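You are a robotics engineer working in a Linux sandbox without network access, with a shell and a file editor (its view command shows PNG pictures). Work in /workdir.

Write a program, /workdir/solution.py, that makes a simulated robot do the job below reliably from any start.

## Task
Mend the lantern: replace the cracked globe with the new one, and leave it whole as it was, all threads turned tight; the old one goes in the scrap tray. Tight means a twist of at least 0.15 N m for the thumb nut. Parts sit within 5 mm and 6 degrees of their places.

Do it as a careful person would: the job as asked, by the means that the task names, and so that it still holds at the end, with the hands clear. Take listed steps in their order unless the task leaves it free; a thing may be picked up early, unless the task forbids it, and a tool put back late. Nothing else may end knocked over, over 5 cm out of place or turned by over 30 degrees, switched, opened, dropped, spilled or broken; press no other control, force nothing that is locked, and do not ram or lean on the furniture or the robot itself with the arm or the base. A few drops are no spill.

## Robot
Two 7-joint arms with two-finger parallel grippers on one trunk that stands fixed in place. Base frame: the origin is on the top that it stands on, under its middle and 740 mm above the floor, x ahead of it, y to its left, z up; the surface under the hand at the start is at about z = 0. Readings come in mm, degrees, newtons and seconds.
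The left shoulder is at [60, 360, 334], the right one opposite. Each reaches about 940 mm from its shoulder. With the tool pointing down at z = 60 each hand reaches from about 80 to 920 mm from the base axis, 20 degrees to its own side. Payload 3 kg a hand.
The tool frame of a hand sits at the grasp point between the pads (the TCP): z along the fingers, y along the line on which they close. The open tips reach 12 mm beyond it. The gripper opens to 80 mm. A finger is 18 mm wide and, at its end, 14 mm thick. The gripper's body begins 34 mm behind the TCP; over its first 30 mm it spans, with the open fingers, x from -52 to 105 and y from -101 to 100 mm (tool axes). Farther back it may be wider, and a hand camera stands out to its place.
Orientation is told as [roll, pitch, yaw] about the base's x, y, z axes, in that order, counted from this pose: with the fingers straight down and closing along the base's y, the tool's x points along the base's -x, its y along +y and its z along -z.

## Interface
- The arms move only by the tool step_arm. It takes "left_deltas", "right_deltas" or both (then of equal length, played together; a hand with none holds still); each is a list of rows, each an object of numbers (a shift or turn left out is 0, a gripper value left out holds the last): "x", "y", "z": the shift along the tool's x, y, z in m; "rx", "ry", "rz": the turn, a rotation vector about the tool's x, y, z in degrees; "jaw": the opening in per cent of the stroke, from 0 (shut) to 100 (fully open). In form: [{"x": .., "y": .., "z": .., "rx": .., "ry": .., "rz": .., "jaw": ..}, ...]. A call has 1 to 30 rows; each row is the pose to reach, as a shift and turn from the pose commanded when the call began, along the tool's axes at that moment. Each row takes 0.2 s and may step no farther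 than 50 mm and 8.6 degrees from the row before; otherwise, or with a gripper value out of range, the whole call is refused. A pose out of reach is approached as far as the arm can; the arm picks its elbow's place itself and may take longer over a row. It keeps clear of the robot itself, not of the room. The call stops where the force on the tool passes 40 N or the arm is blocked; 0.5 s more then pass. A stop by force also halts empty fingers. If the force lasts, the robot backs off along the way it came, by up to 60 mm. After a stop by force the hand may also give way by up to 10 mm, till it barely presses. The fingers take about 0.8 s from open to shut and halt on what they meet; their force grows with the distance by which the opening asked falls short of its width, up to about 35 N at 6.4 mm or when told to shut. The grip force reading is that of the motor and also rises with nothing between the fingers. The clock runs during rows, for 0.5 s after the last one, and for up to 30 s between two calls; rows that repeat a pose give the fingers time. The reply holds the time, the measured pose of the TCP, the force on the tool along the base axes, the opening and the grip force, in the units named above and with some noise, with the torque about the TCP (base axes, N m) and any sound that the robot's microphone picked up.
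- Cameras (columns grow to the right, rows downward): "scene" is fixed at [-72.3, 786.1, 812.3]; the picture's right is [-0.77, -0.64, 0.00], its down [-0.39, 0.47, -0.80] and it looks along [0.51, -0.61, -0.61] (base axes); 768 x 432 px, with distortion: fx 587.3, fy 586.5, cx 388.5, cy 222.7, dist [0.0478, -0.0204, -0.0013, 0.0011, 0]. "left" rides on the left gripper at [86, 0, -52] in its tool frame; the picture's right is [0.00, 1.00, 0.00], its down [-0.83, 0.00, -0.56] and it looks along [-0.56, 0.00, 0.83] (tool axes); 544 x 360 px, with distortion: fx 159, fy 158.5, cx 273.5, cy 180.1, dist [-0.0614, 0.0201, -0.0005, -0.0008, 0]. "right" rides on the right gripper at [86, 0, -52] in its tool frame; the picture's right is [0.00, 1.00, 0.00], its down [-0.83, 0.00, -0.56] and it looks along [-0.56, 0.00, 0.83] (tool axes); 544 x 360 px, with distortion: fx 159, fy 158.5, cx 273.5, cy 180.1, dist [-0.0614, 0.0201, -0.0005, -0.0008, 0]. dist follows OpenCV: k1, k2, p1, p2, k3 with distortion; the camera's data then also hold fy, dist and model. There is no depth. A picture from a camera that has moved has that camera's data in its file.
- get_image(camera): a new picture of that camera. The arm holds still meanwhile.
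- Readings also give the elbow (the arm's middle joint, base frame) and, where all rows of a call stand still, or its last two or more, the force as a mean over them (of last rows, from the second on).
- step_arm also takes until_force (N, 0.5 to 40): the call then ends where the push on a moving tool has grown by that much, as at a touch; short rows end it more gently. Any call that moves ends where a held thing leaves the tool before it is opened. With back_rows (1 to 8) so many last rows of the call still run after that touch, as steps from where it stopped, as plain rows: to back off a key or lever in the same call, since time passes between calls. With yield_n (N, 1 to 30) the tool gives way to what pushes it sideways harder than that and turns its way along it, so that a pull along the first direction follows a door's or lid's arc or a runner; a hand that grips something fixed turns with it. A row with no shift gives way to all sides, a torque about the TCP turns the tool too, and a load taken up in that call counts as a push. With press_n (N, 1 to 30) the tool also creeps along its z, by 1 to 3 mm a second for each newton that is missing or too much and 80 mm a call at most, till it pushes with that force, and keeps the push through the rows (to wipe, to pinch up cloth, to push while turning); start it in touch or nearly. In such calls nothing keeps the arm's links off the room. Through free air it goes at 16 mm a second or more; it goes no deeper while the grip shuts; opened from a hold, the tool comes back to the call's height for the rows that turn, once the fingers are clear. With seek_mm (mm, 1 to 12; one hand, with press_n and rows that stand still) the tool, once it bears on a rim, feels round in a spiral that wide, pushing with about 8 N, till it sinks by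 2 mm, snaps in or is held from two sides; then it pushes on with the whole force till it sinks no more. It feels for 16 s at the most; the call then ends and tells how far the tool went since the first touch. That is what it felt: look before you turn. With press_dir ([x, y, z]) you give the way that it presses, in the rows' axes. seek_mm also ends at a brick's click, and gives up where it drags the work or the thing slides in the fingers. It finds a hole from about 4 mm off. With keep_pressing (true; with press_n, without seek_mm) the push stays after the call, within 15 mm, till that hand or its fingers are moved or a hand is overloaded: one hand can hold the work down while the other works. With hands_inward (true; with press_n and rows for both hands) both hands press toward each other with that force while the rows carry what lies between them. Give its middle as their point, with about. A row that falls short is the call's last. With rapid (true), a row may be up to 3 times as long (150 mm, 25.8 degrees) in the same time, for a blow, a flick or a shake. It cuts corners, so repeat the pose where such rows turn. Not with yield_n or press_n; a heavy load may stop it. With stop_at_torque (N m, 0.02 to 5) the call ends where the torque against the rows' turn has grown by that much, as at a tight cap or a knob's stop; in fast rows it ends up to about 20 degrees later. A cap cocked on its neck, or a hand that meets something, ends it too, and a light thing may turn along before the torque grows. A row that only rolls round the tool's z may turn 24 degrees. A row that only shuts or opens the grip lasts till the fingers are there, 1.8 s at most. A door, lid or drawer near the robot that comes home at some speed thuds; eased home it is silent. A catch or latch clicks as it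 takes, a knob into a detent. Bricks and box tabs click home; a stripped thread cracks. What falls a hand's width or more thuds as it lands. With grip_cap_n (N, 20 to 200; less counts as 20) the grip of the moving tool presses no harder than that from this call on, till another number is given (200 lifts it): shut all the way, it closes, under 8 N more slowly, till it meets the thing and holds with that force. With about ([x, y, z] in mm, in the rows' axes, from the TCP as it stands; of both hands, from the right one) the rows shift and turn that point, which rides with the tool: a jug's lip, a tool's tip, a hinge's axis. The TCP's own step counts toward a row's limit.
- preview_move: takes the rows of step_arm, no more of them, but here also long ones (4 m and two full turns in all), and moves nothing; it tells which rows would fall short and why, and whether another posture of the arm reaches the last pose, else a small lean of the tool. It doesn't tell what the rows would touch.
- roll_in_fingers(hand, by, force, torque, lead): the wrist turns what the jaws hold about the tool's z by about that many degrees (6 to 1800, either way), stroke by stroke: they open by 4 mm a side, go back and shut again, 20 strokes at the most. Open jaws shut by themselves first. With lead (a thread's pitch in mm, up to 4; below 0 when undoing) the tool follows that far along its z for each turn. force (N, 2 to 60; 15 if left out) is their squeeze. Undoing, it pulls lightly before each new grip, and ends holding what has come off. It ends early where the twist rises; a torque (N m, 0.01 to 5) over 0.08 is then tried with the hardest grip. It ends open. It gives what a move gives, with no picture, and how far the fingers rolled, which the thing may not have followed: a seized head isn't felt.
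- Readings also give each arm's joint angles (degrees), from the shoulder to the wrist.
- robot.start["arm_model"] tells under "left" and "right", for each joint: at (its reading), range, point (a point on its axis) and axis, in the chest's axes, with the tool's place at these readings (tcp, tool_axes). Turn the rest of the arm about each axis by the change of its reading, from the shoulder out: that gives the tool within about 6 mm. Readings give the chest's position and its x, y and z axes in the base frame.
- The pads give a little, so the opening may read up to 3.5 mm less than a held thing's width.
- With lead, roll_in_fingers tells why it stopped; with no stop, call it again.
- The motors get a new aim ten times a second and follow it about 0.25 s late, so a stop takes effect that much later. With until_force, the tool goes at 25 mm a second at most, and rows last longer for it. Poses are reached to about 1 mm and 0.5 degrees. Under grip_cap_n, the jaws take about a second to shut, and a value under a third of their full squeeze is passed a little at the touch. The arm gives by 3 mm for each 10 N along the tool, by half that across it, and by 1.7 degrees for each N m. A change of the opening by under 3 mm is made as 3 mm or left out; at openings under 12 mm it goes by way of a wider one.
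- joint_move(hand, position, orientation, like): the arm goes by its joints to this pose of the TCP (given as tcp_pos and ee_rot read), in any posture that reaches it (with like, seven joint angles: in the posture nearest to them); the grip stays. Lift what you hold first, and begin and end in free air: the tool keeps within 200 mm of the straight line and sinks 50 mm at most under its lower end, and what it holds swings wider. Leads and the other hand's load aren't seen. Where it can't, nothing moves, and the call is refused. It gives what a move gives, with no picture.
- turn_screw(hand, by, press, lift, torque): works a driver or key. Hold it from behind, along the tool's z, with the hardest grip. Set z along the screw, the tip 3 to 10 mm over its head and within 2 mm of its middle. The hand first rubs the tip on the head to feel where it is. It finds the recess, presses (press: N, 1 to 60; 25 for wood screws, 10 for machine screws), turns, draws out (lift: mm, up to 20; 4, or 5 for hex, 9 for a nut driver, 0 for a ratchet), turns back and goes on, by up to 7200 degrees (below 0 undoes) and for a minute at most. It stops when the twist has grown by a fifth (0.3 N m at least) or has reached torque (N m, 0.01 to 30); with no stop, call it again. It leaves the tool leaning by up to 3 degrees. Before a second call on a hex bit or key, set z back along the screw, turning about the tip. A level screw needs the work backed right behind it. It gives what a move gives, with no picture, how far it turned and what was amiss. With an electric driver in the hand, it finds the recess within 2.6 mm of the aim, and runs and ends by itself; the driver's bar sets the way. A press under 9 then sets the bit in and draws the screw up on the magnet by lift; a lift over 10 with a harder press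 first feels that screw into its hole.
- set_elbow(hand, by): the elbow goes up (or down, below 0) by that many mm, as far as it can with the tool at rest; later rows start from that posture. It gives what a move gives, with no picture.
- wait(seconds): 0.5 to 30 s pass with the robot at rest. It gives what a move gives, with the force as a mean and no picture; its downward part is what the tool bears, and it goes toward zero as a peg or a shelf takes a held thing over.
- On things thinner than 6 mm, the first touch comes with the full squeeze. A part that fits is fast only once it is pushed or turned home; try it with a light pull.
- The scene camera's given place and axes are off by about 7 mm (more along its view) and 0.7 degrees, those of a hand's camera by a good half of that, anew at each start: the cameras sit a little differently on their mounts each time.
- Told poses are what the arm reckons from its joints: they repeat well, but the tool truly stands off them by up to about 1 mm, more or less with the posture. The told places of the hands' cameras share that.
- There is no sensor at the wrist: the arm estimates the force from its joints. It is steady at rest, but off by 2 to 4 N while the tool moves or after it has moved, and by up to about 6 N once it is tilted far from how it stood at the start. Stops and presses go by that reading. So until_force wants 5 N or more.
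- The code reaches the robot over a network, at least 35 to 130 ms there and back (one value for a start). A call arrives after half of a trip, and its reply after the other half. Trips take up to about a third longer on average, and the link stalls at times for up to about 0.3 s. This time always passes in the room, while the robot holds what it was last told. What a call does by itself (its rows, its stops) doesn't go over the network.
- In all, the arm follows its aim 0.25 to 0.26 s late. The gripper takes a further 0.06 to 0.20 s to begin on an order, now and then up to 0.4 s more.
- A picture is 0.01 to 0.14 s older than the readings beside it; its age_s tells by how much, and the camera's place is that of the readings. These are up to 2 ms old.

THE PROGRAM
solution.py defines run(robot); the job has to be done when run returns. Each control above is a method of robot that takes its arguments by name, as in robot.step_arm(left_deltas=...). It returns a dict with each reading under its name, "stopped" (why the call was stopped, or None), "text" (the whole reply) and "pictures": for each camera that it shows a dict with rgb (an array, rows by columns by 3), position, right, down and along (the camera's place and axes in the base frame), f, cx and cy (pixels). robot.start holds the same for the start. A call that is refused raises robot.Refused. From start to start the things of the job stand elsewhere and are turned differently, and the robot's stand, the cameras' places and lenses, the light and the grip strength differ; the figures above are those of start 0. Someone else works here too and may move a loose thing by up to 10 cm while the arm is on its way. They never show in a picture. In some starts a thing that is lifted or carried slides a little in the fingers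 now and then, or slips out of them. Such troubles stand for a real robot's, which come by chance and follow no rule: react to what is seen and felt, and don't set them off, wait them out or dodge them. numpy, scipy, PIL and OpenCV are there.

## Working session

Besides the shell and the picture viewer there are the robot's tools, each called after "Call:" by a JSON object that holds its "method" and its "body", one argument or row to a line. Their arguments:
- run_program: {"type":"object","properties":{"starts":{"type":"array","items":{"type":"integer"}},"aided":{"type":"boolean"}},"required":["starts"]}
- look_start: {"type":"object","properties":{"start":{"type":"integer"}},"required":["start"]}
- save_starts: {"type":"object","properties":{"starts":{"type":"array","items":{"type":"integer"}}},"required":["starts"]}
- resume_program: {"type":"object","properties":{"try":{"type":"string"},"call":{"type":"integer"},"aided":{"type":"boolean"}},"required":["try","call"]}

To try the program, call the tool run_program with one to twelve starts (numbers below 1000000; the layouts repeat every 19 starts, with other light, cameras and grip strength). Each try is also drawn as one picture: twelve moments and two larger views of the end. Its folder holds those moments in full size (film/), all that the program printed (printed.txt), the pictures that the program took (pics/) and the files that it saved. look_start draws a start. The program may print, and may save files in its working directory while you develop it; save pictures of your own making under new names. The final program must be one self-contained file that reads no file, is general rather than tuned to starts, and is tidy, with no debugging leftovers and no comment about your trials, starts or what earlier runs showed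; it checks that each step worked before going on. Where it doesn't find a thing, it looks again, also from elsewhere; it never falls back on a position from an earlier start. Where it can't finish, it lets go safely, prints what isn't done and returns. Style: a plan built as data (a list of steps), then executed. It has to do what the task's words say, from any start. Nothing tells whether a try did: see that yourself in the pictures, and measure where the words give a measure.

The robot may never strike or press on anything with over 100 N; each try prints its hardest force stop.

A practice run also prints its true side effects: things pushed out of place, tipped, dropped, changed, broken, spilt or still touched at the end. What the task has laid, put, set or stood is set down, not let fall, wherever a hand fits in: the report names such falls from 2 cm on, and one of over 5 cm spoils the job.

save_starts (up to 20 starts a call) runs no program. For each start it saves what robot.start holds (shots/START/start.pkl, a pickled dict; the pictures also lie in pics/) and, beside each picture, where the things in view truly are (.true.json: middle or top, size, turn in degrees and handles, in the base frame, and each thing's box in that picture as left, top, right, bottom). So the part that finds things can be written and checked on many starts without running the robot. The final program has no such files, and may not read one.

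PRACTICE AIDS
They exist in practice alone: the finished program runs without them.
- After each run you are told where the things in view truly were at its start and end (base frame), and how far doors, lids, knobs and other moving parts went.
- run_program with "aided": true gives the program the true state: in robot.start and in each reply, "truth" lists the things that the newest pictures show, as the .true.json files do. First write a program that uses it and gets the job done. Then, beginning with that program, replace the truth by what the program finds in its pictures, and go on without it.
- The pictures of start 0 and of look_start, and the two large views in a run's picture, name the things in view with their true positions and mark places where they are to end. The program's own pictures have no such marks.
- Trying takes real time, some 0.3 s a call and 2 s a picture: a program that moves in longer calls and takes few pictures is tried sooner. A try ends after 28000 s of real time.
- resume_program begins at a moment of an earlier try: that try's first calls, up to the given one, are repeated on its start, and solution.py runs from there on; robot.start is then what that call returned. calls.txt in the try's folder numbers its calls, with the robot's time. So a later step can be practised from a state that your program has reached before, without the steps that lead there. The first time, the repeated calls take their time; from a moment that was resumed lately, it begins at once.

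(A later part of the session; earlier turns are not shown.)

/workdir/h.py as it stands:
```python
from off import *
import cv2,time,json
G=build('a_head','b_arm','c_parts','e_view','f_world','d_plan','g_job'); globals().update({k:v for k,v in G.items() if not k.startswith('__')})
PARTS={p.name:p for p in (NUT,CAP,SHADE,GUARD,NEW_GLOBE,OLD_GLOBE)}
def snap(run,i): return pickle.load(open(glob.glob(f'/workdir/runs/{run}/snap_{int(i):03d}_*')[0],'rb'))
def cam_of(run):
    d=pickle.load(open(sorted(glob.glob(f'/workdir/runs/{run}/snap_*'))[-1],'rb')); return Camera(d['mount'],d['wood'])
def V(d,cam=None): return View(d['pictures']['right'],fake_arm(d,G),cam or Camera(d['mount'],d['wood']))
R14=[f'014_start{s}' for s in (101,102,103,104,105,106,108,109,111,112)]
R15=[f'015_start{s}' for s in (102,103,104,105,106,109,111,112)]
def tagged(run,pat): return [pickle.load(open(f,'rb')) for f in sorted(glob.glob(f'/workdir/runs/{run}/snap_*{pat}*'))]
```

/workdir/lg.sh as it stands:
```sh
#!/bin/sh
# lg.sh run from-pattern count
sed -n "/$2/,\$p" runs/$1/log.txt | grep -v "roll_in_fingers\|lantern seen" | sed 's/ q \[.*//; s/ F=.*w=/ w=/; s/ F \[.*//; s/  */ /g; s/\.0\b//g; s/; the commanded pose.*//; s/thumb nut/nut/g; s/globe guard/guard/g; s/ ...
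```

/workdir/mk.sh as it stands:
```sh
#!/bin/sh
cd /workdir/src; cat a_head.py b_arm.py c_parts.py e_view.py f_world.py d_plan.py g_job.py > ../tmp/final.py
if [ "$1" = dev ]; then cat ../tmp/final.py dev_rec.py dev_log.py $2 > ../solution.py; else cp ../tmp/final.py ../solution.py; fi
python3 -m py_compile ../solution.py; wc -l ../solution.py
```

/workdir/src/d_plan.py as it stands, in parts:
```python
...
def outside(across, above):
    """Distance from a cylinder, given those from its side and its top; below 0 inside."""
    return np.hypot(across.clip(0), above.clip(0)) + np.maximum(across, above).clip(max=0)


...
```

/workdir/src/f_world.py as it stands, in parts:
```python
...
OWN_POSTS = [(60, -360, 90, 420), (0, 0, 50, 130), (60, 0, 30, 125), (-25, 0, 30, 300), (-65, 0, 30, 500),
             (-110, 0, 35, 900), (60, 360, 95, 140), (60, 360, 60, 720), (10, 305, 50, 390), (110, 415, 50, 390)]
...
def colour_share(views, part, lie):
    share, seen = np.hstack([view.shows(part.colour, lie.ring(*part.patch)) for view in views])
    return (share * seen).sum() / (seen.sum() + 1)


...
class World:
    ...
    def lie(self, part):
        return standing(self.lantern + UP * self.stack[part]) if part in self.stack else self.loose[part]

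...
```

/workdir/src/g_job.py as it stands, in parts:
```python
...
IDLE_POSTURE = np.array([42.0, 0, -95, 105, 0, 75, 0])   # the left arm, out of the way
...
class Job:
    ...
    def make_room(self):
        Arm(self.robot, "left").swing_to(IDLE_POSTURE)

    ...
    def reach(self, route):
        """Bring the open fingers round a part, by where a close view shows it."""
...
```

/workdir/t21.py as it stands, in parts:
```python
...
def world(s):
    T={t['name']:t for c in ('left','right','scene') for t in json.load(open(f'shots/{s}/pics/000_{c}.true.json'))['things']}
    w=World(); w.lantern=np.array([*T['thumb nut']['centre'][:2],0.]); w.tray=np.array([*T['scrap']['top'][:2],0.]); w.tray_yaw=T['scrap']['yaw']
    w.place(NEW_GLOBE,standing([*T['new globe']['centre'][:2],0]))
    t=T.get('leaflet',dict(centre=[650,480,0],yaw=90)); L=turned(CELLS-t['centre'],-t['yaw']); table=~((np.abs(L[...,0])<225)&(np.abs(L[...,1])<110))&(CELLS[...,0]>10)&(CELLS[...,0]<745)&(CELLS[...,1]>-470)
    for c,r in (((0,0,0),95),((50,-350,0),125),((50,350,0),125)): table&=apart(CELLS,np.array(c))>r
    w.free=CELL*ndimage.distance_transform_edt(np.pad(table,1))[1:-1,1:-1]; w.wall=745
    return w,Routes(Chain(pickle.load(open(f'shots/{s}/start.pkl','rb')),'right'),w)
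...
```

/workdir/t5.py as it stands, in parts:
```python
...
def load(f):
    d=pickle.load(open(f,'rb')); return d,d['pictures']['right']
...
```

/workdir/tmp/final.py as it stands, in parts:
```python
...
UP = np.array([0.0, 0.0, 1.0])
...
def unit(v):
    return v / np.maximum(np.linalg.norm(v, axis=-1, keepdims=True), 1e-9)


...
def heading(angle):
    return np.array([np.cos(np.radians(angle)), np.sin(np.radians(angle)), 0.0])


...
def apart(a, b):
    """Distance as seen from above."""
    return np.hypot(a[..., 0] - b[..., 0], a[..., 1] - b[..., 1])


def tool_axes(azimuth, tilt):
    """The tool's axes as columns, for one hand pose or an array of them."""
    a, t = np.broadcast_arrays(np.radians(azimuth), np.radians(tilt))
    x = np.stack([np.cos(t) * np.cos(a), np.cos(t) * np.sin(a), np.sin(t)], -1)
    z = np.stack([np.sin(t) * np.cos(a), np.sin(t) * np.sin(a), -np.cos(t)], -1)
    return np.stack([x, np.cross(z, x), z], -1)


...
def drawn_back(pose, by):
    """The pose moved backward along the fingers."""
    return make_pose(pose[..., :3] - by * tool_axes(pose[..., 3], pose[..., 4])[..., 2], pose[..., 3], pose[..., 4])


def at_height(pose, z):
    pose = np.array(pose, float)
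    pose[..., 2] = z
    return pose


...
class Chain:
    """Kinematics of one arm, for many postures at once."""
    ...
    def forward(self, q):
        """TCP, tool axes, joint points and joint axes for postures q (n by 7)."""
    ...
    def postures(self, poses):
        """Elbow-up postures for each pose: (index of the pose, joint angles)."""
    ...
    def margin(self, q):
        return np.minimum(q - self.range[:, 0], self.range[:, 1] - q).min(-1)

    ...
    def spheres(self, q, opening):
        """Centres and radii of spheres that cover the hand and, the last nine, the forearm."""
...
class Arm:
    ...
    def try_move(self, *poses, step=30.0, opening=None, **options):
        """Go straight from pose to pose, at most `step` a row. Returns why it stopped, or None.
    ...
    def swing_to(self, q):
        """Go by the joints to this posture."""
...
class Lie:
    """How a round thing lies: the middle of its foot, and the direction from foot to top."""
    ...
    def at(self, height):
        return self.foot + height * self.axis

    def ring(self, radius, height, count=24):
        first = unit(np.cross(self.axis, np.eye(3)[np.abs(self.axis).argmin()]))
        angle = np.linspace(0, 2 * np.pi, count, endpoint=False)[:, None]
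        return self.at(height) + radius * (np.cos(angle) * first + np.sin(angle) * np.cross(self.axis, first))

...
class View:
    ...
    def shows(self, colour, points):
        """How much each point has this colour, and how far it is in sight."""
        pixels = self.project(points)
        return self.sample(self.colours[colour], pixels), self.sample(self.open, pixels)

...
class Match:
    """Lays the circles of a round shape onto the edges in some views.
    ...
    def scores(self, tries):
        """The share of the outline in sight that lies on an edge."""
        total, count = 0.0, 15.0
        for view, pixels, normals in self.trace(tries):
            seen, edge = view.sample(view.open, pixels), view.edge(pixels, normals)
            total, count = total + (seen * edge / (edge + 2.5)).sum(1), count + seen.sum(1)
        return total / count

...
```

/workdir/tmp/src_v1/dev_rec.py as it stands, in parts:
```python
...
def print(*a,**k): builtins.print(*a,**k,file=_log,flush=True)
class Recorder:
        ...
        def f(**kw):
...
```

View /workdir/tmp/m1.png

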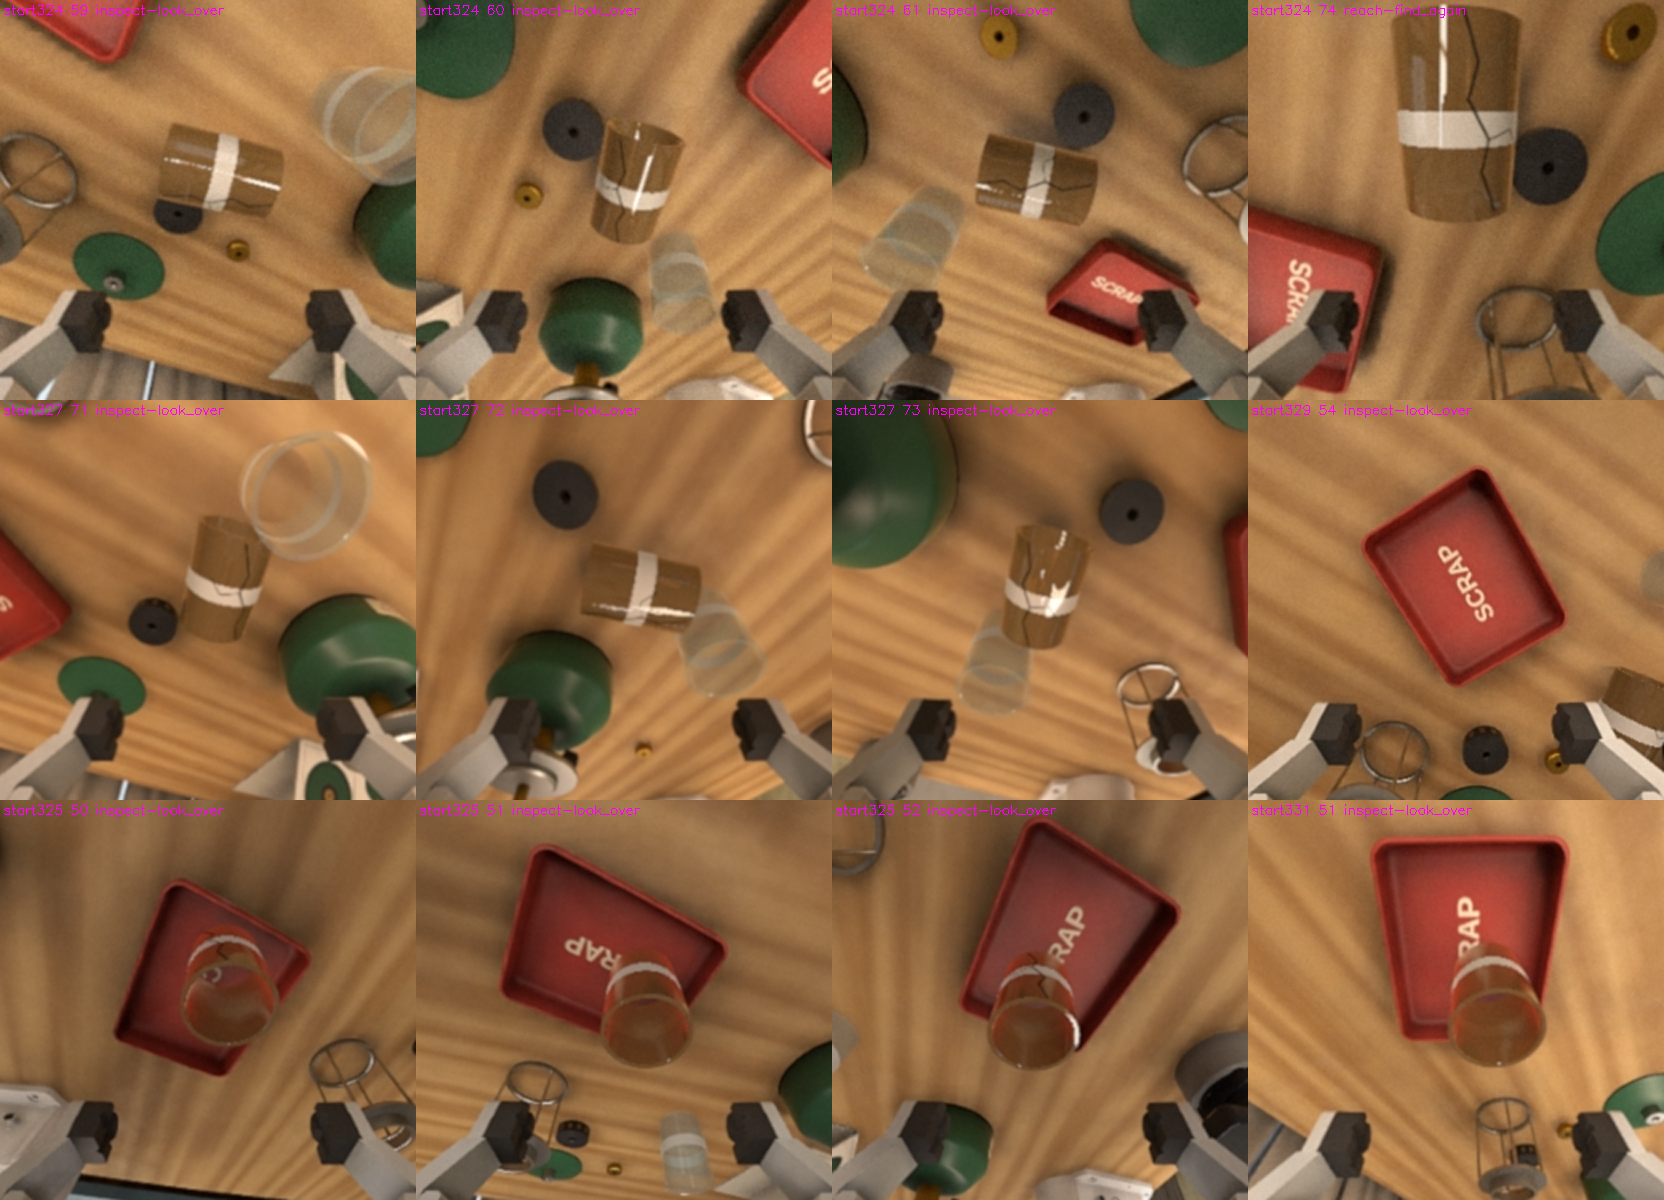

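View /workdir/tmp/m.png

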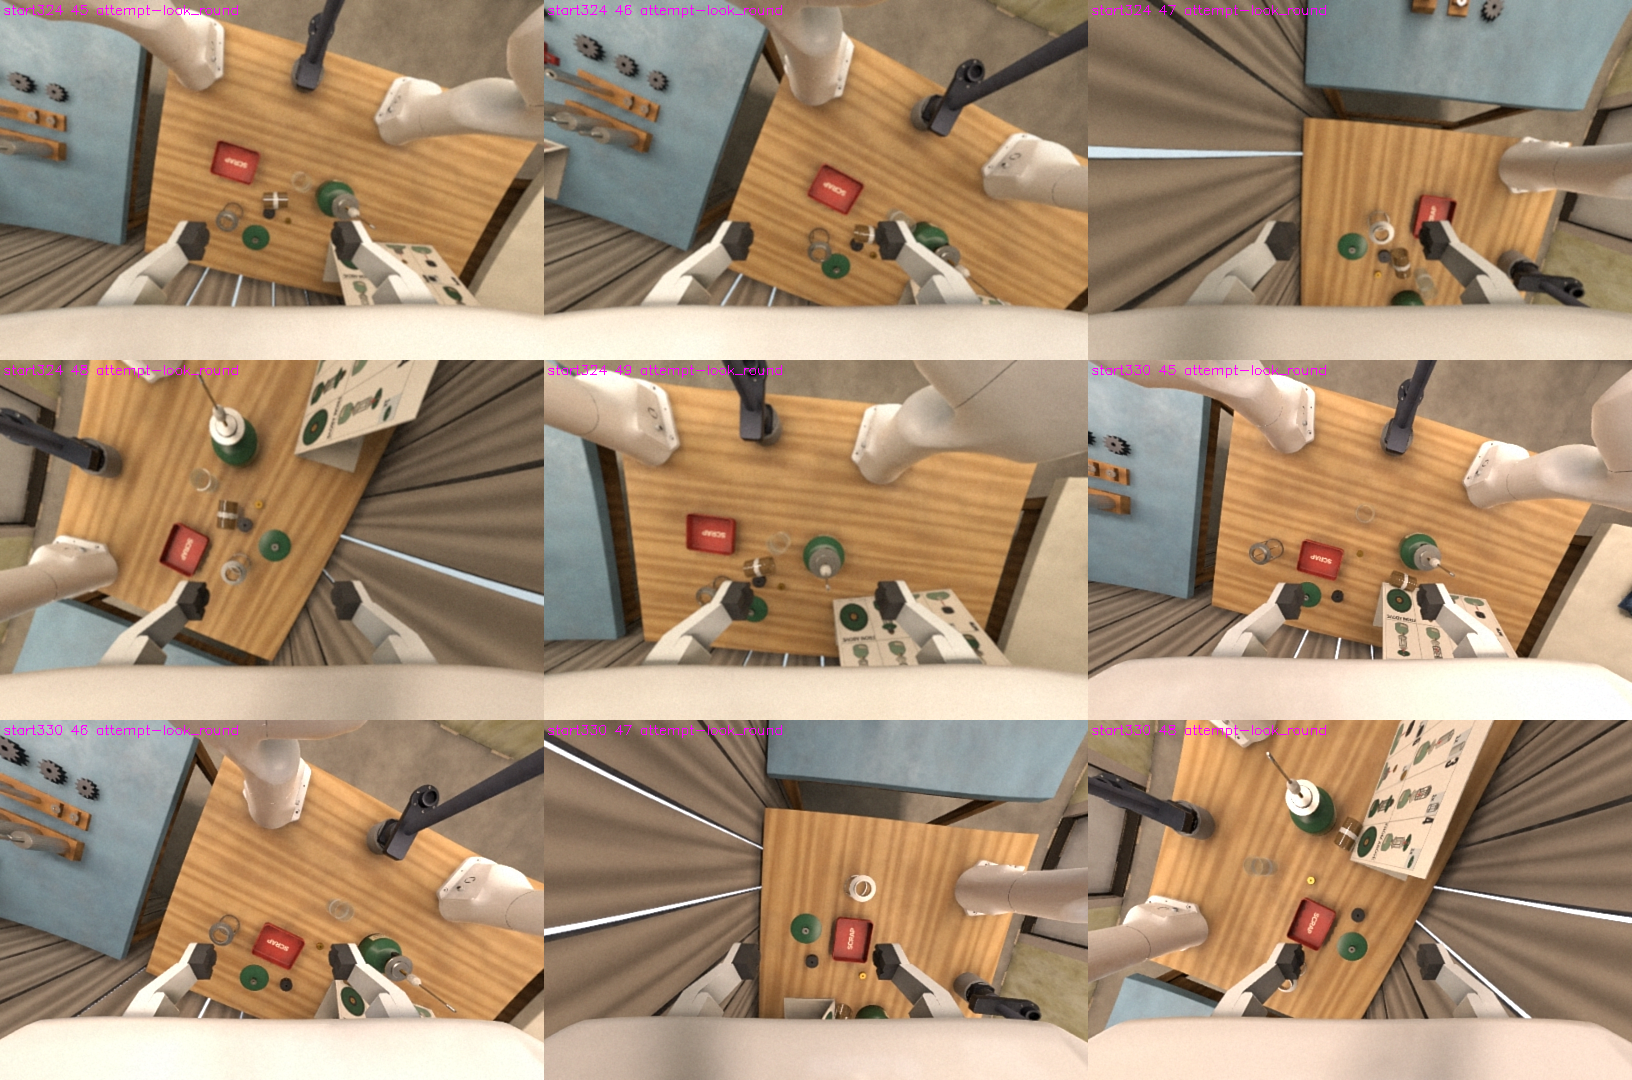

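```bash
cd /workdir; cat > t67.py <<'E'
from h import *
import re
rows=[]
for r in sorted(glob.glob('runs/01[46]_*')+glob.glob('runs/02[1-9]_*')):
    run=r[5:]
    if not os.path.exists(r+'/log.txt'): continue
    seen=set()
    for l in open(r+'/log.txt'):
        m=re.match(r'\s*\[\d+\|(\d+)\] lie (cracked globe|new globe) near \[\s*(\S+)\s+(\S+)\s*\] c=\[(.*?)\] lean (\d+) az (\S+) score (\S+) true c=(\[.*?\]) tilt (\d+) yaw (\S+)',l)
        if not m: continue
        i=int(m[1]); f=glob.glob(f'{r}/snap_{i:03d}_*')
        if not f: continue
        c=np.array(list(map(float,m[5].split()))); t=np.array(eval(m[9])); three='inspect' in f[0]; p=PARTS[m[2]]
        key=(m[2],three,tuple((c/6).round()))
        if key in seen: continue
        seen.add(key)
        ok=np.linalg.norm(c-t)<5 and abs(int(m[6])-min(int(m[10]),180-int(m[10])))<20
        if not ok and (float(m[8])<0.2 or np.linalg.norm(c-t)<60): continue
        if ok and m[2]=='new globe' and int(m[6])==0 and not three and not run.startswith('027'): continue
        ax=UP if int(m[6])<10 else heading(float(m[7])); lie=Lie(c-41*ax,ax)
        vs=[V(snap(run,k)) for k in range(i-2*three,i+1)]
        edge=Match(vs,p.shape,lie).scores(np.zeros((1,11)))[0]
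        pts=lie.ring(29.2,41); nrm=unit(pts-lie.at(41)); out=[]
        S=[(*v.shows('grey',pts),(nrm*unit(v.position-pts)).sum(1),v.shows('red',pts)[0],v.shows('wood',pts)[0]) for v in vs]
        g,s,f_,red,wood=np.hstack(S)
        w=s*(f_>0.1); w2=s*f_.clip(0)
        rows.append((m[2],ok,c[2] in(45.,33.2),int(m[6]),three,edge,colour_share(vs,p,lie),(g*w).sum()/(w.sum()+1),(g*w2).sum()/(w2.sum()+.5),((1-np.maximum(red,wood))*w).sum()/(w.sum()+1),w.sum(),run,i))
pickle.dump(rows,open('tmp/band.pkl','wb'))
from collections import defaultdict
D=defaultdict(list)
for r in rows: D[r[:5]].append(r[5:11])
for k in sorted(D):
    a=np.array(D[k]); print(k,len(a))
    for n,col in zip(('edge','share','facing','cosw','pale','n'),a.T): print('     ',n,np.percentile(col,[0,10,50,90,100]))
E
python3 t67.py
```

```text
('cracked globe', np.False_, False, 0, False) 2
      edge [0.5  0.51 0.56 0.61 0.62]
      share [0.85 0.85 0.88 0.9  0.9 ]
      facing [0.88 0.88 0.89 0.9  0.9 ]
      cosw [0.73 0.74 0.79 0.84 0.85]
      pale [0.88 0.88 0.89 0.9  0.9 ]
      n [7.  7.2 8.  8.8 9. ]
('cracked globe', np.False_, False, 0, True) 9
      edge [0.23 0.26 0.33 0.47 0.58]
      share [0.42 0.47 0.53 0.76 0.9 ]
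      facing [0.   0.27 0.46 0.73 0.95]
      cosw [0.   0.22 0.45 0.76 0.91]
      pale [0.   0.28 0.46 0.72 0.95]
      n [ 0.  16.  21.  23.4 25. ]
('cracked globe', np.False_, False, 90, True) 25
      edge [0.2  0.21 0.24 0.31 0.42]
      share [0.28 0.34 0.49 0.62 0.76]
      facing [0.15 0.28 0.53 0.68 0.74]
      cosw [0.17 0.26 0.52 0.72 0.8 ]
      pale [0.15 0.3  0.53 0.7  0.74]
      n [29. 30. 30. 31. 32.]
('cracked globe', np.False_, True, 0, False) 1
      edge [0.63 0.63 0.63 0.63 0.63]
      share [0.76 0.76 0.76 0.76 0.76]
      facing [0.87 0.87 0.87 0.87 0.87]
      cosw [0.71 0.71 0.71 0.71 0.71]
      pale [0.88 0.88 0.88 0.88 0.88]
      n [7. 7. 7. 7. 7.]
('cracked globe', np.False_, True, 90, True) 57
      edge [0.24 0.26 0.3  0.38 0.43]
      share [0.   0.   0.   0.38 0.68]
      facing [0.   0.   0.   0.31 0.68]
      cosw [0.   0.   0.   0.34 0.66]
      pale [0.   0.   0.08 0.56 0.96]
      n [29. 30. 30. 31. 32.]
('cracked globe', True, False, 90, False) 1
      edge [0.47 0.47 0.47 0.47 0.47]
      share [0.96 0.96 0.96 0.96 0.96]
      facing [0.9 0.9 0.9 0.9 0.9]
      cosw [0.93 0.93 0.93 0.93 0.93]
      pale [0.9 0.9 0.9 0.9 0.9]
      n [9. 9. 9. 9. 9.]
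('cracked globe', True, False, 90, True) 2
      edge [0.39 0.4  0.42 0.44 0.45]
      share [0.72 0.73 0.78 0.83 0.85]
      facing [0.97 0.97 0.97 0.97 0.97]
      cosw [0.97 0.97 0.97 0.97 0.97]
      pale [0.97 0.97 0.97 0.97 0.97]
      n [30. 30. 30. 30. 30.]
('cracked globe', True, True, 0, False) 46
      edge [0.43 0.44 0.46 0.49 0.51]
      share [0.12 0.26 0.28 0.34 0.38]
      facing [0.39 0.76 0.81 0.87 0.87]
      cosw [0.32 0.64 0.69 0.71 0.73]
      pale [0.85 0.88 0.88 0.88 0.88]
      n [7. 7. 7. 7. 7.]
('cracked globe', True, True, 0, True) 4
      edge [0.43 0.44 0.46 0.47 0.47]
      share [0.27 0.27 0.3  0.33 0.33]
      facing [0.85 0.87 0.91 0.94 0.95]
      cosw [0.83 0.83 0.86 0.89 0.89]
      pale [0.95 0.96 0.96 0.96 0.96]
      n [21.  21.3 22.  22.7 23. ]
('new globe', np.False_, False, 90, True) 14
      edge [0.24 0.25 0.28 0.32 0.34]
      share [0.52 0.8  0.86 0.99 0.99]
      facing [0.81 0.81 0.89 0.97 0.97]
      cosw [0.83 0.85 0.93 0.98 0.98]
      pale [0.81 0.84 0.93 0.97 0.97]
      n [29. 29. 30. 30. 32.]
('new globe', True, False, 0, False) 11
      edge [0.46 0.47 0.51 0.54 0.59]
      share [0.8  0.82 0.84 0.85 0.85]
      facing [0.87 0.87 0.87 0.88 0.88]
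      cosw [0.71 0.72 0.72 0.73 0.74]
      pale [0.88 0.88 0.88 0.88 0.88]
      n [7. 7. 7. 7. 7.]
('new globe', True, False, 0, True) 77
      edge [0.4  0.5  0.56 0.59 0.61]
      share [0.57 0.68 0.87 0.9  0.95]
      facing [0.   0.   0.95 0.96 0.96]
      cosw [0.   0.   0.9  0.92 0.96]
      pale [0.   0.   0.96 0.96 0.96]
      n [ 0.  0. 22. 24. 30.]
('new globe', True, False, 90, False) 5
      edge [0.47 0.48 0.52 0.55 0.57]
      share [0.84 0.85 0.88 0.94 0.96]
      facing [0.85 0.85 0.86 0.9  0.9 ]
      cosw [0.69 0.69 0.7  0.89 0.92]
      pale [0.86 0.86 0.86 0.9  0.9 ]
      n [6. 6. 6. 9. 9.]
('new globe', True, False, 90, True) 4
      edge [0.48 0.48 0.49 0.51 0.51]
      share [0.98 0.98 0.98 0.98 0.98]
      facing [0.97 0.97 0.97 0.97 0.97]
      cosw [0.97 0.97 0.97 0.97 0.97]
      pale [0.97 0.97 0.97 0.97 0.97]
      n [30. 30. 30. 30. 30.]
('new globe', True, True, 0, True) 1
      edge [0.48 0.48 0.48 0.48 0.48]
      share [0.68 0.68 0.68 0.68 0.68]
      facing [0.74 0.74 0.74 0.74 0.74]
      cosw [0.78 0.78 0.78 0.78 0.78]
      pale [0.86 0.86 0.86 0.86 0.86]
      n [25. 25. 25. 25. 25.]
```

```bash
cd /workdir; ./lg.sh 028_start324 "227. reach" 70 190 | grep -v "score 0.[012]" | sed 's/cracked globe/old/'; echo;  ./lg.sh 028_start327 "262. reach" 40 190 | grep -v "score 0.[012]"| sed 's/cracked globe/old/'; ./lg.sh 028_start327 "lift off the globe" 40 190 | head -30
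```

```text
 [227] reach [437.1 -42.8 29.1 106.4 10. ] room 0.12
 [231|74] lie old near [422.4 7. ] c=[422.2 7.3 29.2] lean 90 az 106 score 0.47 true c=[423, 7, 29] tilt 90
 [233|75] lie old near [422.2 7.3] c=[422.1 7.2 29.2] lean 90 az 106 score 0.37 true c=[423, 7, 29] tilt 90
 trouble: the fingers did not close on the old
 spots old [[420, 5], [560, -120], [500, -85], [455, -30], [500, -175]] true c=[420, 7, 28] tilt 90
 [259|83] lie old near [420. 5.] c=[420. 6.7 29.1] lean 90 az 106 score 0.40 true c=[420, 7, 28] tilt 90
 [275|89] rod old [365.6 206.5] h 117.7 score 0.30 true c=[420, 7, 28] tilt 90
 [278] reach [365.6 206.5 191.2 30. 65. ] room 1.00
 trouble: the old is not on the lantern
 spots old [[425, 5], [560, -120], [365, 45], [340, 110], [460, -30]] true c=[420, 7, 28] tilt 90
 [309|103] lie old near [425. 5.] c=[420.2 6.9 29.1] lean 90 az 106 score 0.44 true c=[420, 7, 28] tilt 90
 [312] reach [434.9 -43. 29.1 106.4 10. ] room 0.12
 [316|106] lie old near [420.2 6.9] c=[420.1 7.3 29.2] lean 90 az 106 score 0.48 true c=[420, 7, 28] tilt 90
 [318|107] lie old near [420.1 7.3] c=[420.2 7.3 29.1] lean 90 az 106 score 0.37 true c=[420, 7, 28] tilt 90
 trouble: the fingers did not close on the old
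GAVE UP put the old into the scrap tray true c=[420, 7, 28] tilt 90
clock 711.1 cpu 74

 [262] reach [322. -60.1 74.8 315. 30. ] room 0.28
 [266|86] lie new globe near [322. -60.1] c=[321.1 -59.2 41. ] lean 0 az 0 score 0.51 true c=[320, -59, 41] tilt 0
 [268|87] lie new globe near [321.1 -59.2] c=[321.1 -59. 41. ] lean 0 az 0 score 0.51 true c=[320, -59, 41] tilt 0
 [274] carry to [320. 285. 0.] room 0.26 az -45->15 tilt 30->30 level 30
 [278] down [320. 285. 0.] True high 0.2
 trouble: the right arm did not get there: it fell short
 trouble: the right arm did not get there: it fell short
 trouble: the right arm did not get there: it fell short
 trouble: the right arm did not get there: it fell short
GAVE UP put the old into the scrap tray true c=[385, -31, 29] tilt 90
clock 687.5 cpu 95
lift off the guard
 [116] reach [413.5 88.3 219. 150. 65. ] room 1.00
 [120|37] rod guard [410.7 90. ] h 118.4 score 0.61 true c=[410, 90, 167] tilt 0
 [122|38] rod guard [410.7 90.1] h 118.7 score 0.56 true c=[410, 90, 167] tilt 0
 [128] t=394.2 step_arm p=[413.3, 88.9, 219.2] w=59.2 ['stopped in row 1 (right hand): the held thing left the tool
 trouble: it slipped out of the fingers
 [130] t=397 step_arm p=[412.8, 89, 400.2] w=80 ['heard: thud']
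 [142] reach [412.2 87.3 219. 120. 65. ] room 1.00
 [146|46] rod guard [410.9 90. ] h 119.1 score 0.58 true c=[410, 87, 167] tilt 0
 [148|47] rod guard [411.3 89.6] h 118.3 score 0.54 true c=[410, 87, 167] tilt 0
 [154] carry to [ 330. -240. 0.] room 1.00 az 120->150 tilt 65->65 level 65
 [160] down [ 330. -240. 0.] True high -0.1
 [163|49] lie guard near [ 330. -240.] c=[ 331.7 -240.4 48.8] lean 0 az 0 score 0.79 true c=[331, -241, 49] tilt 0
put the cracked globe into the scrap tray
 [166] reach [411.3 89.6 191.2 315. 65. ] room 1.00
 [170|52] rod cracked globe [411.2 89.1] h 118 score 0.39 true c=[409, 88, 159] tilt 0
 [172|53] rod cracked globe [411.1 88.8] h 117.8 score 0.41 true c=[409, 88, 159] tilt 0
 [178] carry to [ 512. -255. 4.] room 1.00 az -45->-105 tilt 66->65 level 65
 [181] t=480.5 step_arm p=[502.3, -227.8, 171.8] w=65 ['heard: thud']
 FORCED DROP at [ 502.3 -227.8 171.8 -100.7 65.2]
 trouble: forced
 spots cracked globe [[295, -270], [400, -65], [375, -260], [295, -210], [340, -95]] true c=[394, -62, 29] tilt 90
 [202|61] lie cracked globe near [ 526.8 -241.8] c=[ 499.8 -250.8 33.2] lean 90 az 145 score 0.33 true c=[394, -62, 29] tilt 90
 [202|61] lie cracked globe near [ 533.3 -274.5] c=[ 513. -259.7 33.2] lean 90 az -35 score 0.31 true c=[394, -62, 29] tilt 90
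 [202|61] lie cracked globe near [ 466.4 -227.1] c=[ 476. -223.8 29.2] lean 90 az 147 score 0.14 true c=[394, -62, 29] tilt 90
 [210|64] lie cracked globe near [ 503.2 -274.2] c=[ 517.8 -284.6 33.2] lean 90 az 143 score 0.30 true c=[394, -62, 29] tilt 90
 [210|64] lie cracked globe near [ 550.4 -309.5] c=[ 545.9 -303.1 29.2] lean 90 az -37 score 0.11 true c=[394, -62, 29] tilt 90
 [210|64] lie cracked globe near [ 485.2 -259.8] c=[ 482.4 -248.2 33.2] lean 90 az 143 score 0.28 true c=[394, -62, 29] tilt 90
 [218|67] rod cracked globe [411.1 89.3] h 118 score 0.27 true c=[394, -62, 29] tilt 90
 [226|70] lie cracked globe near [ 295. -270.] c=[ 320.7 -245.1 41. ] lean 0 az 0 score 0.18 true c=[394, -62, 29] tilt 90
```

```bash
cd /workdir; tail -22 runs/028_start327/calls.txt | cut -c1-260; tail -12 runs/028_start327/log.txt | cut -c1-330
```

```text
262 635.0 s get_image
263 663.0 s joint_move
264 663.1 s get_image
265 665.1 s step_arm
266 665.2 s get_image
267 666.0 s step_arm
268 666.1 s get_image
269 668.4 s step_arm
270 669.3 s step_arm
271 670.1 s step_arm
272 670.9 s step_arm
273 671.6 s step_arm
274 673.3 s step_arm
275 678.6 s step_arm
276 678.6 s get_image
277 681.1 s step_arm
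278 682.7 s step_arm
279 683.9 s step_arm
280 685.1 s step_arm
281 685.9 s step_arm
282 686.7 s step_arm
283 687.5 s step_arm
   [258|82] lie cracked globe near [402.2 -61.3] c=[395.7 -62.2  29.1] lean 90 az 16 score 0.39 true c=[394.0, -62.0, 29.0] tilt 90 yaw -73.0
   [262] reach [322.  -60.1  74.8 315.   30. ] room 0.28 q [ 64. -22.   2. 133. -27.  82. -62.]
   [266|86] lie new globe near [322.  -60.1] c=[321.1 -59.2  41. ] lean 0 az 0 score 0.51 true c=[320.0, -59.0, 41.0] tilt 0 yaw 0.0
   [268|87] lie new globe near [321.1 -59.2] c=[321.1 -59.   41. ] lean 0 az 0 score 0.51 true c=[320.0, -59.0, 41.0] tilt 0 yaw 0.0
   [274] carry to [320. 285.   0.] room 0.26 az -45->15 tilt 30->30 level 30
   [278] down [320. 285.   0.] True high 0.2 F [-0.7 -0.5  1.3]
  trouble: the right arm did not get there: it fell short
  trouble: the right arm did not get there: it fell short
  trouble: the right arm did not get there: it fell short
  trouble: the right arm did not get there: it fell short
GAVE UP put the cracked globe into the scrap tray true c=[385.0, -31.0, 29.0] tilt 90 yaw 107.0
clock 687.5 cpu 95
```

```bash
cd /workdir; cat > src/x_probe.py <<'E'

def _exp(robot):
    job=Job(robot); arm=job.arm
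    print(arm.pose,arm.joints, robot.start['left_joint angles'])
    def prev(goal):
        tcp,axes=arm.tcp,arm.axes; last=arm.pose; rows=[]
        for n in range(1,11):
            pose=last+(goal-last)*n/10
            turn = Rotation.from_matrix(axes.T @ tool_axes(*pose[3:])).as_rotvec(degrees=True)
            rows.append(dict(zip(("x","y","z","rx","ry","rz"),map(float,[*(axes.T @ (pose[:3] - tcp) / 1000), *turn]))))
        print('PREVIEW',goal,robot._r.preview_move(right_deltas=rows)['text'][:1500])
    prev(drawn_back(arm.pose,70)); prev(at_height(arm.pose,400)); prev(at_height(arm.pose,400)*[1,1,1,1,0])
    print(arm.try_move(drawn_back(arm.pose,70),step=20),arm.pose,arm.joints,arm.reply['text'][-600:])
    print(arm.try_move(at_height(arm.pose,400),step=45),arm.pose,arm.joints,arm.reply['text'][-600:])
    print(arm.try_move(at_height(arm.pose,400)*[1,1,1,1,0],step=45),arm.pose,arm.joints,arm.reply['text'][-600:])
_run=_exp
E
./mk.sh dev x_probe.py
```

```text
1688 ../solution.py
```

Call:
{"method": "resume_program", "body": {
  "try": "028_start327",
  "call": 279,
  "aided": true
}}

```text
start 327: the program ran to its end; ended at 688 s after 6 calls; force stops 0; side effects: gl old was dropped, not set down; picture: runs/029_start327/film.png
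truly, at the start (base frame, mm): gas lantern base middle [410.0, 90.0, 129.0], turned -98.0 degrees; new globe middle [320.0, -60.0, 41.0], turned 0.0 degrees; globe guard middle [410.0, 90.0, 167.0], turned -98.0 degrees; lantern shade middle [410.0, 90.0, 220.0], turned -98.0 degrees; vent cap middle [410.0, 90.0, 240.0], turned -98.0 degrees; thumb nut middle [410.0, 90.0, 255.0], turned -98.0 degrees; cracked globe middle [410.0, 90.0, 159.0], turned -98.0 degrees; scrap top [513.0, -257.0, 4.0], turned -123.0 degrees; leaflet middle [649.0, 380.0, 133.0], turned -88.0 degrees; scrap tray middle [513.0, -257.0, 15.0], turned -123.0 degrees
truly, at the end (base frame, mm): gas lantern base middle [410.0, 90.0, 129.0], turned -98.0 degrees; new globe middle [319.0, 285.0, 41.0], turned 60.0 degrees; globe guard middle [331.0, -241.0, 49.0], turned -73.0 degrees; lantern shade middle [605.0, -110.0, 12.0], turned -128.0 degrees; vent cap middle [473.0, -93.0, 9.0], turned -131.0 degrees; thumb nut middle [244.0, 170.0, 7.0], turned -71.0 degrees; cracked globe middle [385.0, -31.0, 29.0], turned 107.0 degrees; scrap top [513.0, -257.0, 4.0], turned -123.0 degrees
0 troubles 0 slips []
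```

```bash
cd /workdir; cat runs/029_start327/log.txt | cut -c1-700 | grep -v "^left_\|^chest\|^right_\(ft\|mom\|grip\)"
```

```text
[320.8 285.   75.1  15.2  29.9] [ 67.   41.9   3.4 100.1 -56.   31.9 -78.8] [-4.7, 0.0, -48.2, 105.1, -0.2, 75.0, 0.0]
PREVIEW [287.1 275.9 135.8  15.2  29.9] right hand would fall short: row 8, 9, 10 (row 8: the arm would meet the other arm; short by 10.0 mm and 0.0 degrees; no clear posture reaches the last pose from here; it does with the tool turned by [13.0, 3.0, 8.0] degrees about the base axes)
PREVIEW [320.8 285.  400.   15.2  29.9] every row is in reach
PREVIEW [320.8 285.  400.   15.2   0. ] every row is in reach
it fell short [298.8 278.7 114.4  15.2  29.9] [ 67.3  35.5   5.3 104.7 -54.5  34.5 -79.4] 6.0, 650.0]
right_tcp_pos: [298.8, 278.7, 114.4]
right_ee_rot: [0.0, 29.9, -164.8]
right_joint angles: [67.3, 35.5, 5.3, 104.7, -54.5, 34.5, -79.4]
right_elbow: [149.9, -126.0, 543.0]
right hand out of reach, approached as far as the arm can: row 3 (row 3: the arm would meet the other arm; short by 7.0 mm and 0.0 degrees)
right joints allow a turn about the tool's z of: [60.0, -130.0]
it fell short [298.6 278.5 116.   15.2  29.9] [ 67.2  35.3   5.4 104.8 -54.4  34.6 -79.6] 0, 650.0]
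right_tcp_pos: [298.6, 278.5, 116.0]
right_ee_rot: [0.0, 29.9, -164.8]
right_joint angles: [67.2, 35.3, 5.4, 104.8, -54.4, 34.6, -79.6]
right_elbow: [150.0, -127.1, 544.1]
right hand out of reach, approached as far as the arm can: row 1 (row 1: the arm would meet the other arm; short by 40.0 mm and 0.0 degrees)
right joints allow a turn about the tool's z of: [30.0, -130.0]
None [296.6 278.5 399.7  14.9   0.3] [  50.6   25.    25.2   76.7  -10.9   80.6 -119.4] .1, -0.21]
right_tcp_pos: [296.6, 278.5, 399.7]
right_ee_rot: [0.1, 0.3, -165.1]
right_joint angles: [50.6, 25.0, 25.2, 76.7, -10.9, 80.6, -119.4]
right_elbow: [159.9, -181.9, 589.0]
right joints allow a turn about the tool's z of: [250.0, -90.0]
clock 688.3 cpu 0
```

View /workdir/runs/029_start327/film.png

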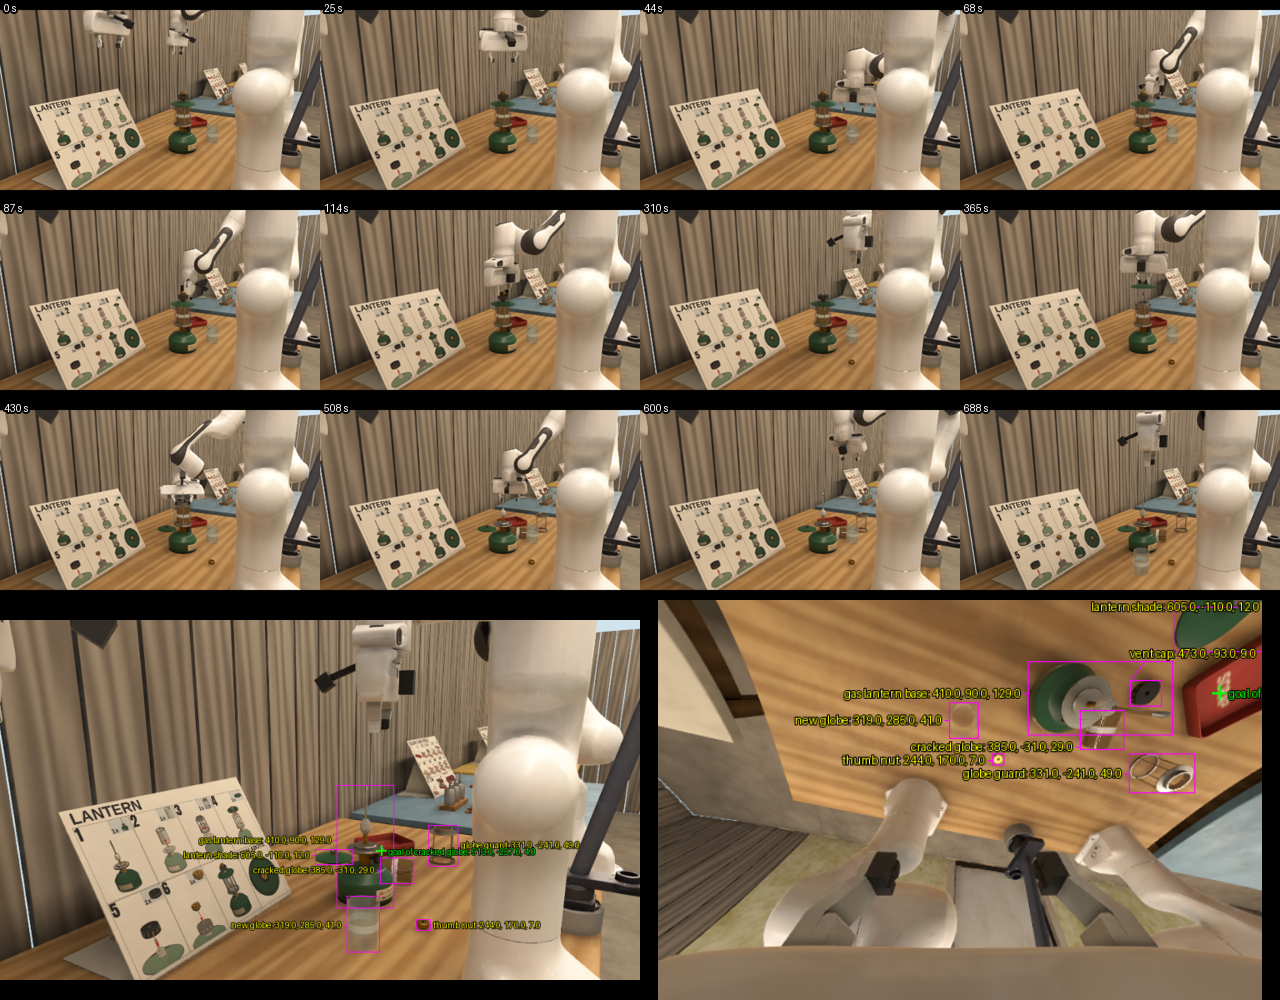

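```bash
cd /workdir; cat > t68.py <<'E'
from t21 import *
w,R=world(4); ch=R.chain
q=np.array([[67.3,35.5,5.3,104.7,-54.5,34.5,-79.4]])
c,r=ch.spheres(q,80)
for post in np.array(OWN_POSTS[6:],float):
    g=outside(apart(c,post)-post[2],c[...,2]-post[3])-r; k=g.argmin(); print(post,g.min(),k,c[0,k],r[k])
st=pickle.load(open('shots/4/start.pkl','rb')); L=Chain(st,'left')
for ql in ([-4.7,0,-48.2,105.1,-0.2,75,0],IDLE_POSTURE):
    print(L.forward(np.array([ql],float))[2][0].round())
E
python3 t68.py; grep -h "left_joint" runs/029_start327/log.txt | head -2; grep -l "would meet" runs/0[12]*/log.txt; grep -h "would meet" runs/0[12]*/log.txt | cut -c1-250 | head -20; grep -n "IDLE" src/*.py; python3 - <<'E'
import pickle,glob
for f in sorted(glob.glob('/workdir/runs/02[47]*/snap_010*')):
    d=pickle.load(open(f,'rb')); print(f[14:26],d['left_joint angles'],d['left_tcp_pos'])
E
```

```text
[ 60. 360.  95. 140.] 66.44896531273031 0 [248.66 339.99 170.32] 33.0
[ 60. 360.  60. 720.] 61.081424029029165 11 [197.28 251.34 296.81] 54.0
[ 10. 305.  50. 390.] 90.81770369606818 11 [197.28 251.34 296.81] 54.0
[110. 415.  50. 390.] 65.08308420975263 9 [223.76 315.58 223.17] 36.0
[[ 60. 360. 334.]
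 [ 60. 360. 334.]
 [ 60. 360. 650.]
 [110. 426. 650.]
 [346. 739. 630.]
 [346. 739. 630.]
 [399. 809. 522.]]
[[ 60. 360. 334.]
 [ 60. 360. 334.]
 [ 60. 360. 650.]
 [110. 426. 650.]
 [346. 739. 630.]
 [346. 739. 630.]
 [399. 809. 523.]]
left_joint angles: [-4.7, 0.0, -48.2, 105.1, -0.2, 74.9, 0.0]
runs/029_start327/log.txt
PREVIEW [287.1 275.9 135.8  15.2  29.9] right hand would fall short: row 8, 9, 10 (row 8: the arm would meet the other arm; short by 10.0 mm and 0.0 degrees; no clear posture reaches the last pose from here; it does with the tool turned by [13.0, 3.0
right hand out of reach, approached as far as the arm can: row 3 (row 3: the arm would meet the other arm; short by 7.0 mm and 0.0 degrees)
right hand out of reach, approached as far as the arm can: row 1 (row 1: the arm would meet the other arm; short by 40.0 mm and 0.0 degrees)
src/g_job.py:5:IDLE_POSTURE = np.array([42.0, 0, -95, 105, 0, 75, 0])   # the left arm, out of the way
src/g_job.py:35:        Arm(self.robot, "left").swing_to(IDLE_POSTURE)
024_start300 [40.5, -3.5, -91.8, 104.8, -3.6, 75.3, 2.3] [399.0, 809.7, 423.1]
024_start301 [38.4, -2.7, -90.1, 104.9, -2.7, 75.2, 1.8] [398.9, 809.4, 423.4]
024_start302 [38.5, -2.7, -90.1, 104.9, -3.0, 75.1, 2.1] [398.9, 809.4, 423.2]
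024_start303 [38.9, -2.5, -90.6, 104.9, -2.7, 75.1, 2.1] [399.0, 809.3, 423.2]
024_start304 [38.4, -2.6, -90.1, 105.0, -2.7, 75.1, 1.8] [398.8, 809.5, 423.1]
024_start305 [37.3, -2.7, -89.0, 105.0, -2.8, 75.0, 1.9] [398.9, 809.4, 423.4]
024_start306 [38.8, -2.4, -90.7, 104.9, -2.4, 75.2, 1.6] [398.4, 809.3, 423.2]
024_start307 [39.8, -3.0, -91.3, 104.9, -3.1, 75.3, 2.4] [398.8, 809.5, 423.1]
024_start308 [35.0, -2.7, -86.7, 105.2, -2.8, 74.8, 2.2] [398.8, 808.9, 422.8]
024_start309 [38.8, -2.9, -90.4, 105.0, -2.9, 75.0, 1.8] [398.6, 809.6, 423.1]
024_start310 [39.5, -3.2, -90.9, 104.8, -3.3, 75.4, 2.2] [398.4, 809.5, 423.3]
024_start311 [36.9, 1.2, -90.5, 105.0, 1.4, 75.0, -1.0] [398.8, 809.1, 423.0]
027_start312 [37.3, -2.3, -89.2, 105.0, -2.5, 75.1, 1.9] [398.5, 809.2, 423.4]
027_start313 [40.9, -3.0, -92.4, 104.8, -3.2, 75.3, 2.2] [398.7, 809.6, 422.8]
027_start314 [39.0, 2.5, -93.2, 105.1, 2.6, 74.9, -1.7] [398.5, 809.1, 423.5]
027_start315 [39.0, -2.3, -90.9, 104.9, -2.4, 75.2, 1.7] [398.8, 809.3, 423.4]
027_start316 [37.2, -2.4, -89.1, 105.0, -2.5, 75.0, 1.8] [398.5, 809.5, 423.3]
027_start317 [39.1, -2.8, -90.7, 104.9, -2.8, 75.2, 2.0] [398.6, 809.3, 423.4]
027_start318 [39.5, -2.5, -91.4, 104.9, -2.3, 75.2, 1.6] [398.9, 809.4, 423.2]
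027_start319 [36.5, -2.4, -88.3, 105.1, -2.5, 75.0, 1.7] [399.1, 809.1, 423.1]
027_start320 [38.8, -3.0, -90.3, 105.0, -3.2, 75.0, 2.5] [399.0, 809.5, 423.0]
027_start321 [36.6, 1.5, -90.3, 105.0, 1.5, 75.1, -1.1] [399.0, 809.2, 423.4]
027_start322 [38.0, -2.7, -89.7, 105.0, -2.9, 75.1, 2.3] [398.5, 809.3, 423.0]
027_start323 [38.3, -1.4, -90.6, 105.0, -1.4, 75.0, 1.1] [398.7, 809.4, 423.2]
```

```bash
cd /workdir; grep -c "fell short" runs/0[12]*/log.txt runs/017*/printed.txt | grep -v ":0"; cat > src/x_probe.py <<'E'

def _exp(robot):
    job=Job(robot); arm=job.arm; job.make_room(); out=[]
    print(robot.last['left_joint angles'])
    for target in ((60,360),(0,0)):
      for z,tilt in ((110,0),(270,0),(400,0),(110,30),(110,65),(270,65),(400,65),(110,-25)):
        for az in range(0,360,45):
            if target==(0,0) and (z==400 or az%90): continue
            a=np.array([390,200,z,az,tilt] if target[1] else [330,0,z,az,tilt],float); b=a.copy(); b[:2]=target; b=a+(b-a)*0.8
            idx,q=arm.chain.postures(at_height(a,420)[None])
            if not len(q): continue
            best=None
            for qq in q:
                m=90; c=qq[None]
                for p in list(np.linspace(at_height(a,420),a,6))+list(np.linspace(a,a+(b-a)*.7,6)):
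                    c,miss=arm.chain.reach(c,p[None],4); m=min(m,arm.chain.margin(c)[0]-100*(miss[0]>3))
                if best is None or m-abs(qq[2])/10>best[0]: best=(m-abs(qq[2])/10,qq,m)
            if best[2]<4: continue
            try:
                arm.swing_to(best[1])
                s=arm.try_move(a,step=45)
                if not s: s=arm.try_move(b,step=20)
                why=[l for l in arm.reply['text'].split('\n') if 'out of reach' in l]
                print(target,z,tilt,az,s,arm.pose,why[0][-90:] if why else ''); out.append((target,z,tilt,az,s,why,arm.pose,arm.joints))
                arm.try_move(a,at_height(a,420),step=45)
            except Trouble as t: print(z,tilt,az,t)
    pickle.dump(out,open('probe.pkl','wb'))
_run=_exp
E
./mk.sh dev x_probe.py
```

```text
runs/028_start327/log.txt:4
runs/029_start327/log.txt:2
1700 ../solution.py
```

Call:
{"method": "run_program", "body": {
  "starts": [339],
  "aided": true
}}

```text
start 339: the program ran to its end; ended at 684 s after 267 calls; force stops 4, the hardest at 53 N; side effects: none; picture: runs/030_start339/film.png
truly, at the start (base frame, mm): gas lantern base middle [493.0, 17.0, 129.0], turned -173.0 degrees; new globe middle [282.0, 74.0, 41.0], turned -107.0 degrees; globe guard middle [493.0, 17.0, 167.0], turned -173.0 degrees; lantern shade middle [493.0, 17.0, 220.0], turned -173.0 degrees; vent cap middle [493.0, 17.0, 240.0], turned -173.0 degrees; thumb nut middle [493.0, 17.0, 255.0], turned -173.0 degrees; cracked globe middle [493.0, 17.0, 159.0], turned -173.0 degrees; scrap top [272.0, -155.0, 4.0], turned -96.0 degrees; leaflet middle [580.0, 362.0, 133.0], turned -77.0 degrees
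truly, at the end (base frame, mm): gas lantern base middle [493.0, 17.0, 129.0], turned -173.0 degrees; new globe middle [281.0, 74.0, 41.0], turned -108.0 degrees; globe guard middle [493.0, 17.0, 167.0], turned -173.0 degrees; lantern shade middle [493.0, 17.0, 220.0], turned -173.0 degrees; vent cap middle [493.0, 17.0, 240.0], turned -173.0 degrees; thumb nut middle [493.0, 17.0, 255.0], turned -175.0 degrees; cracked globe middle [494.0, 17.0, 159.0], turned -173.0 degrees; scrap top [272.0, -155.0, 4.0], turned -96.0 degrees; scrap tray middle [272.0, -155.0, 15.0], turned -96.0 degrees
0 troubles 0 slips []
```

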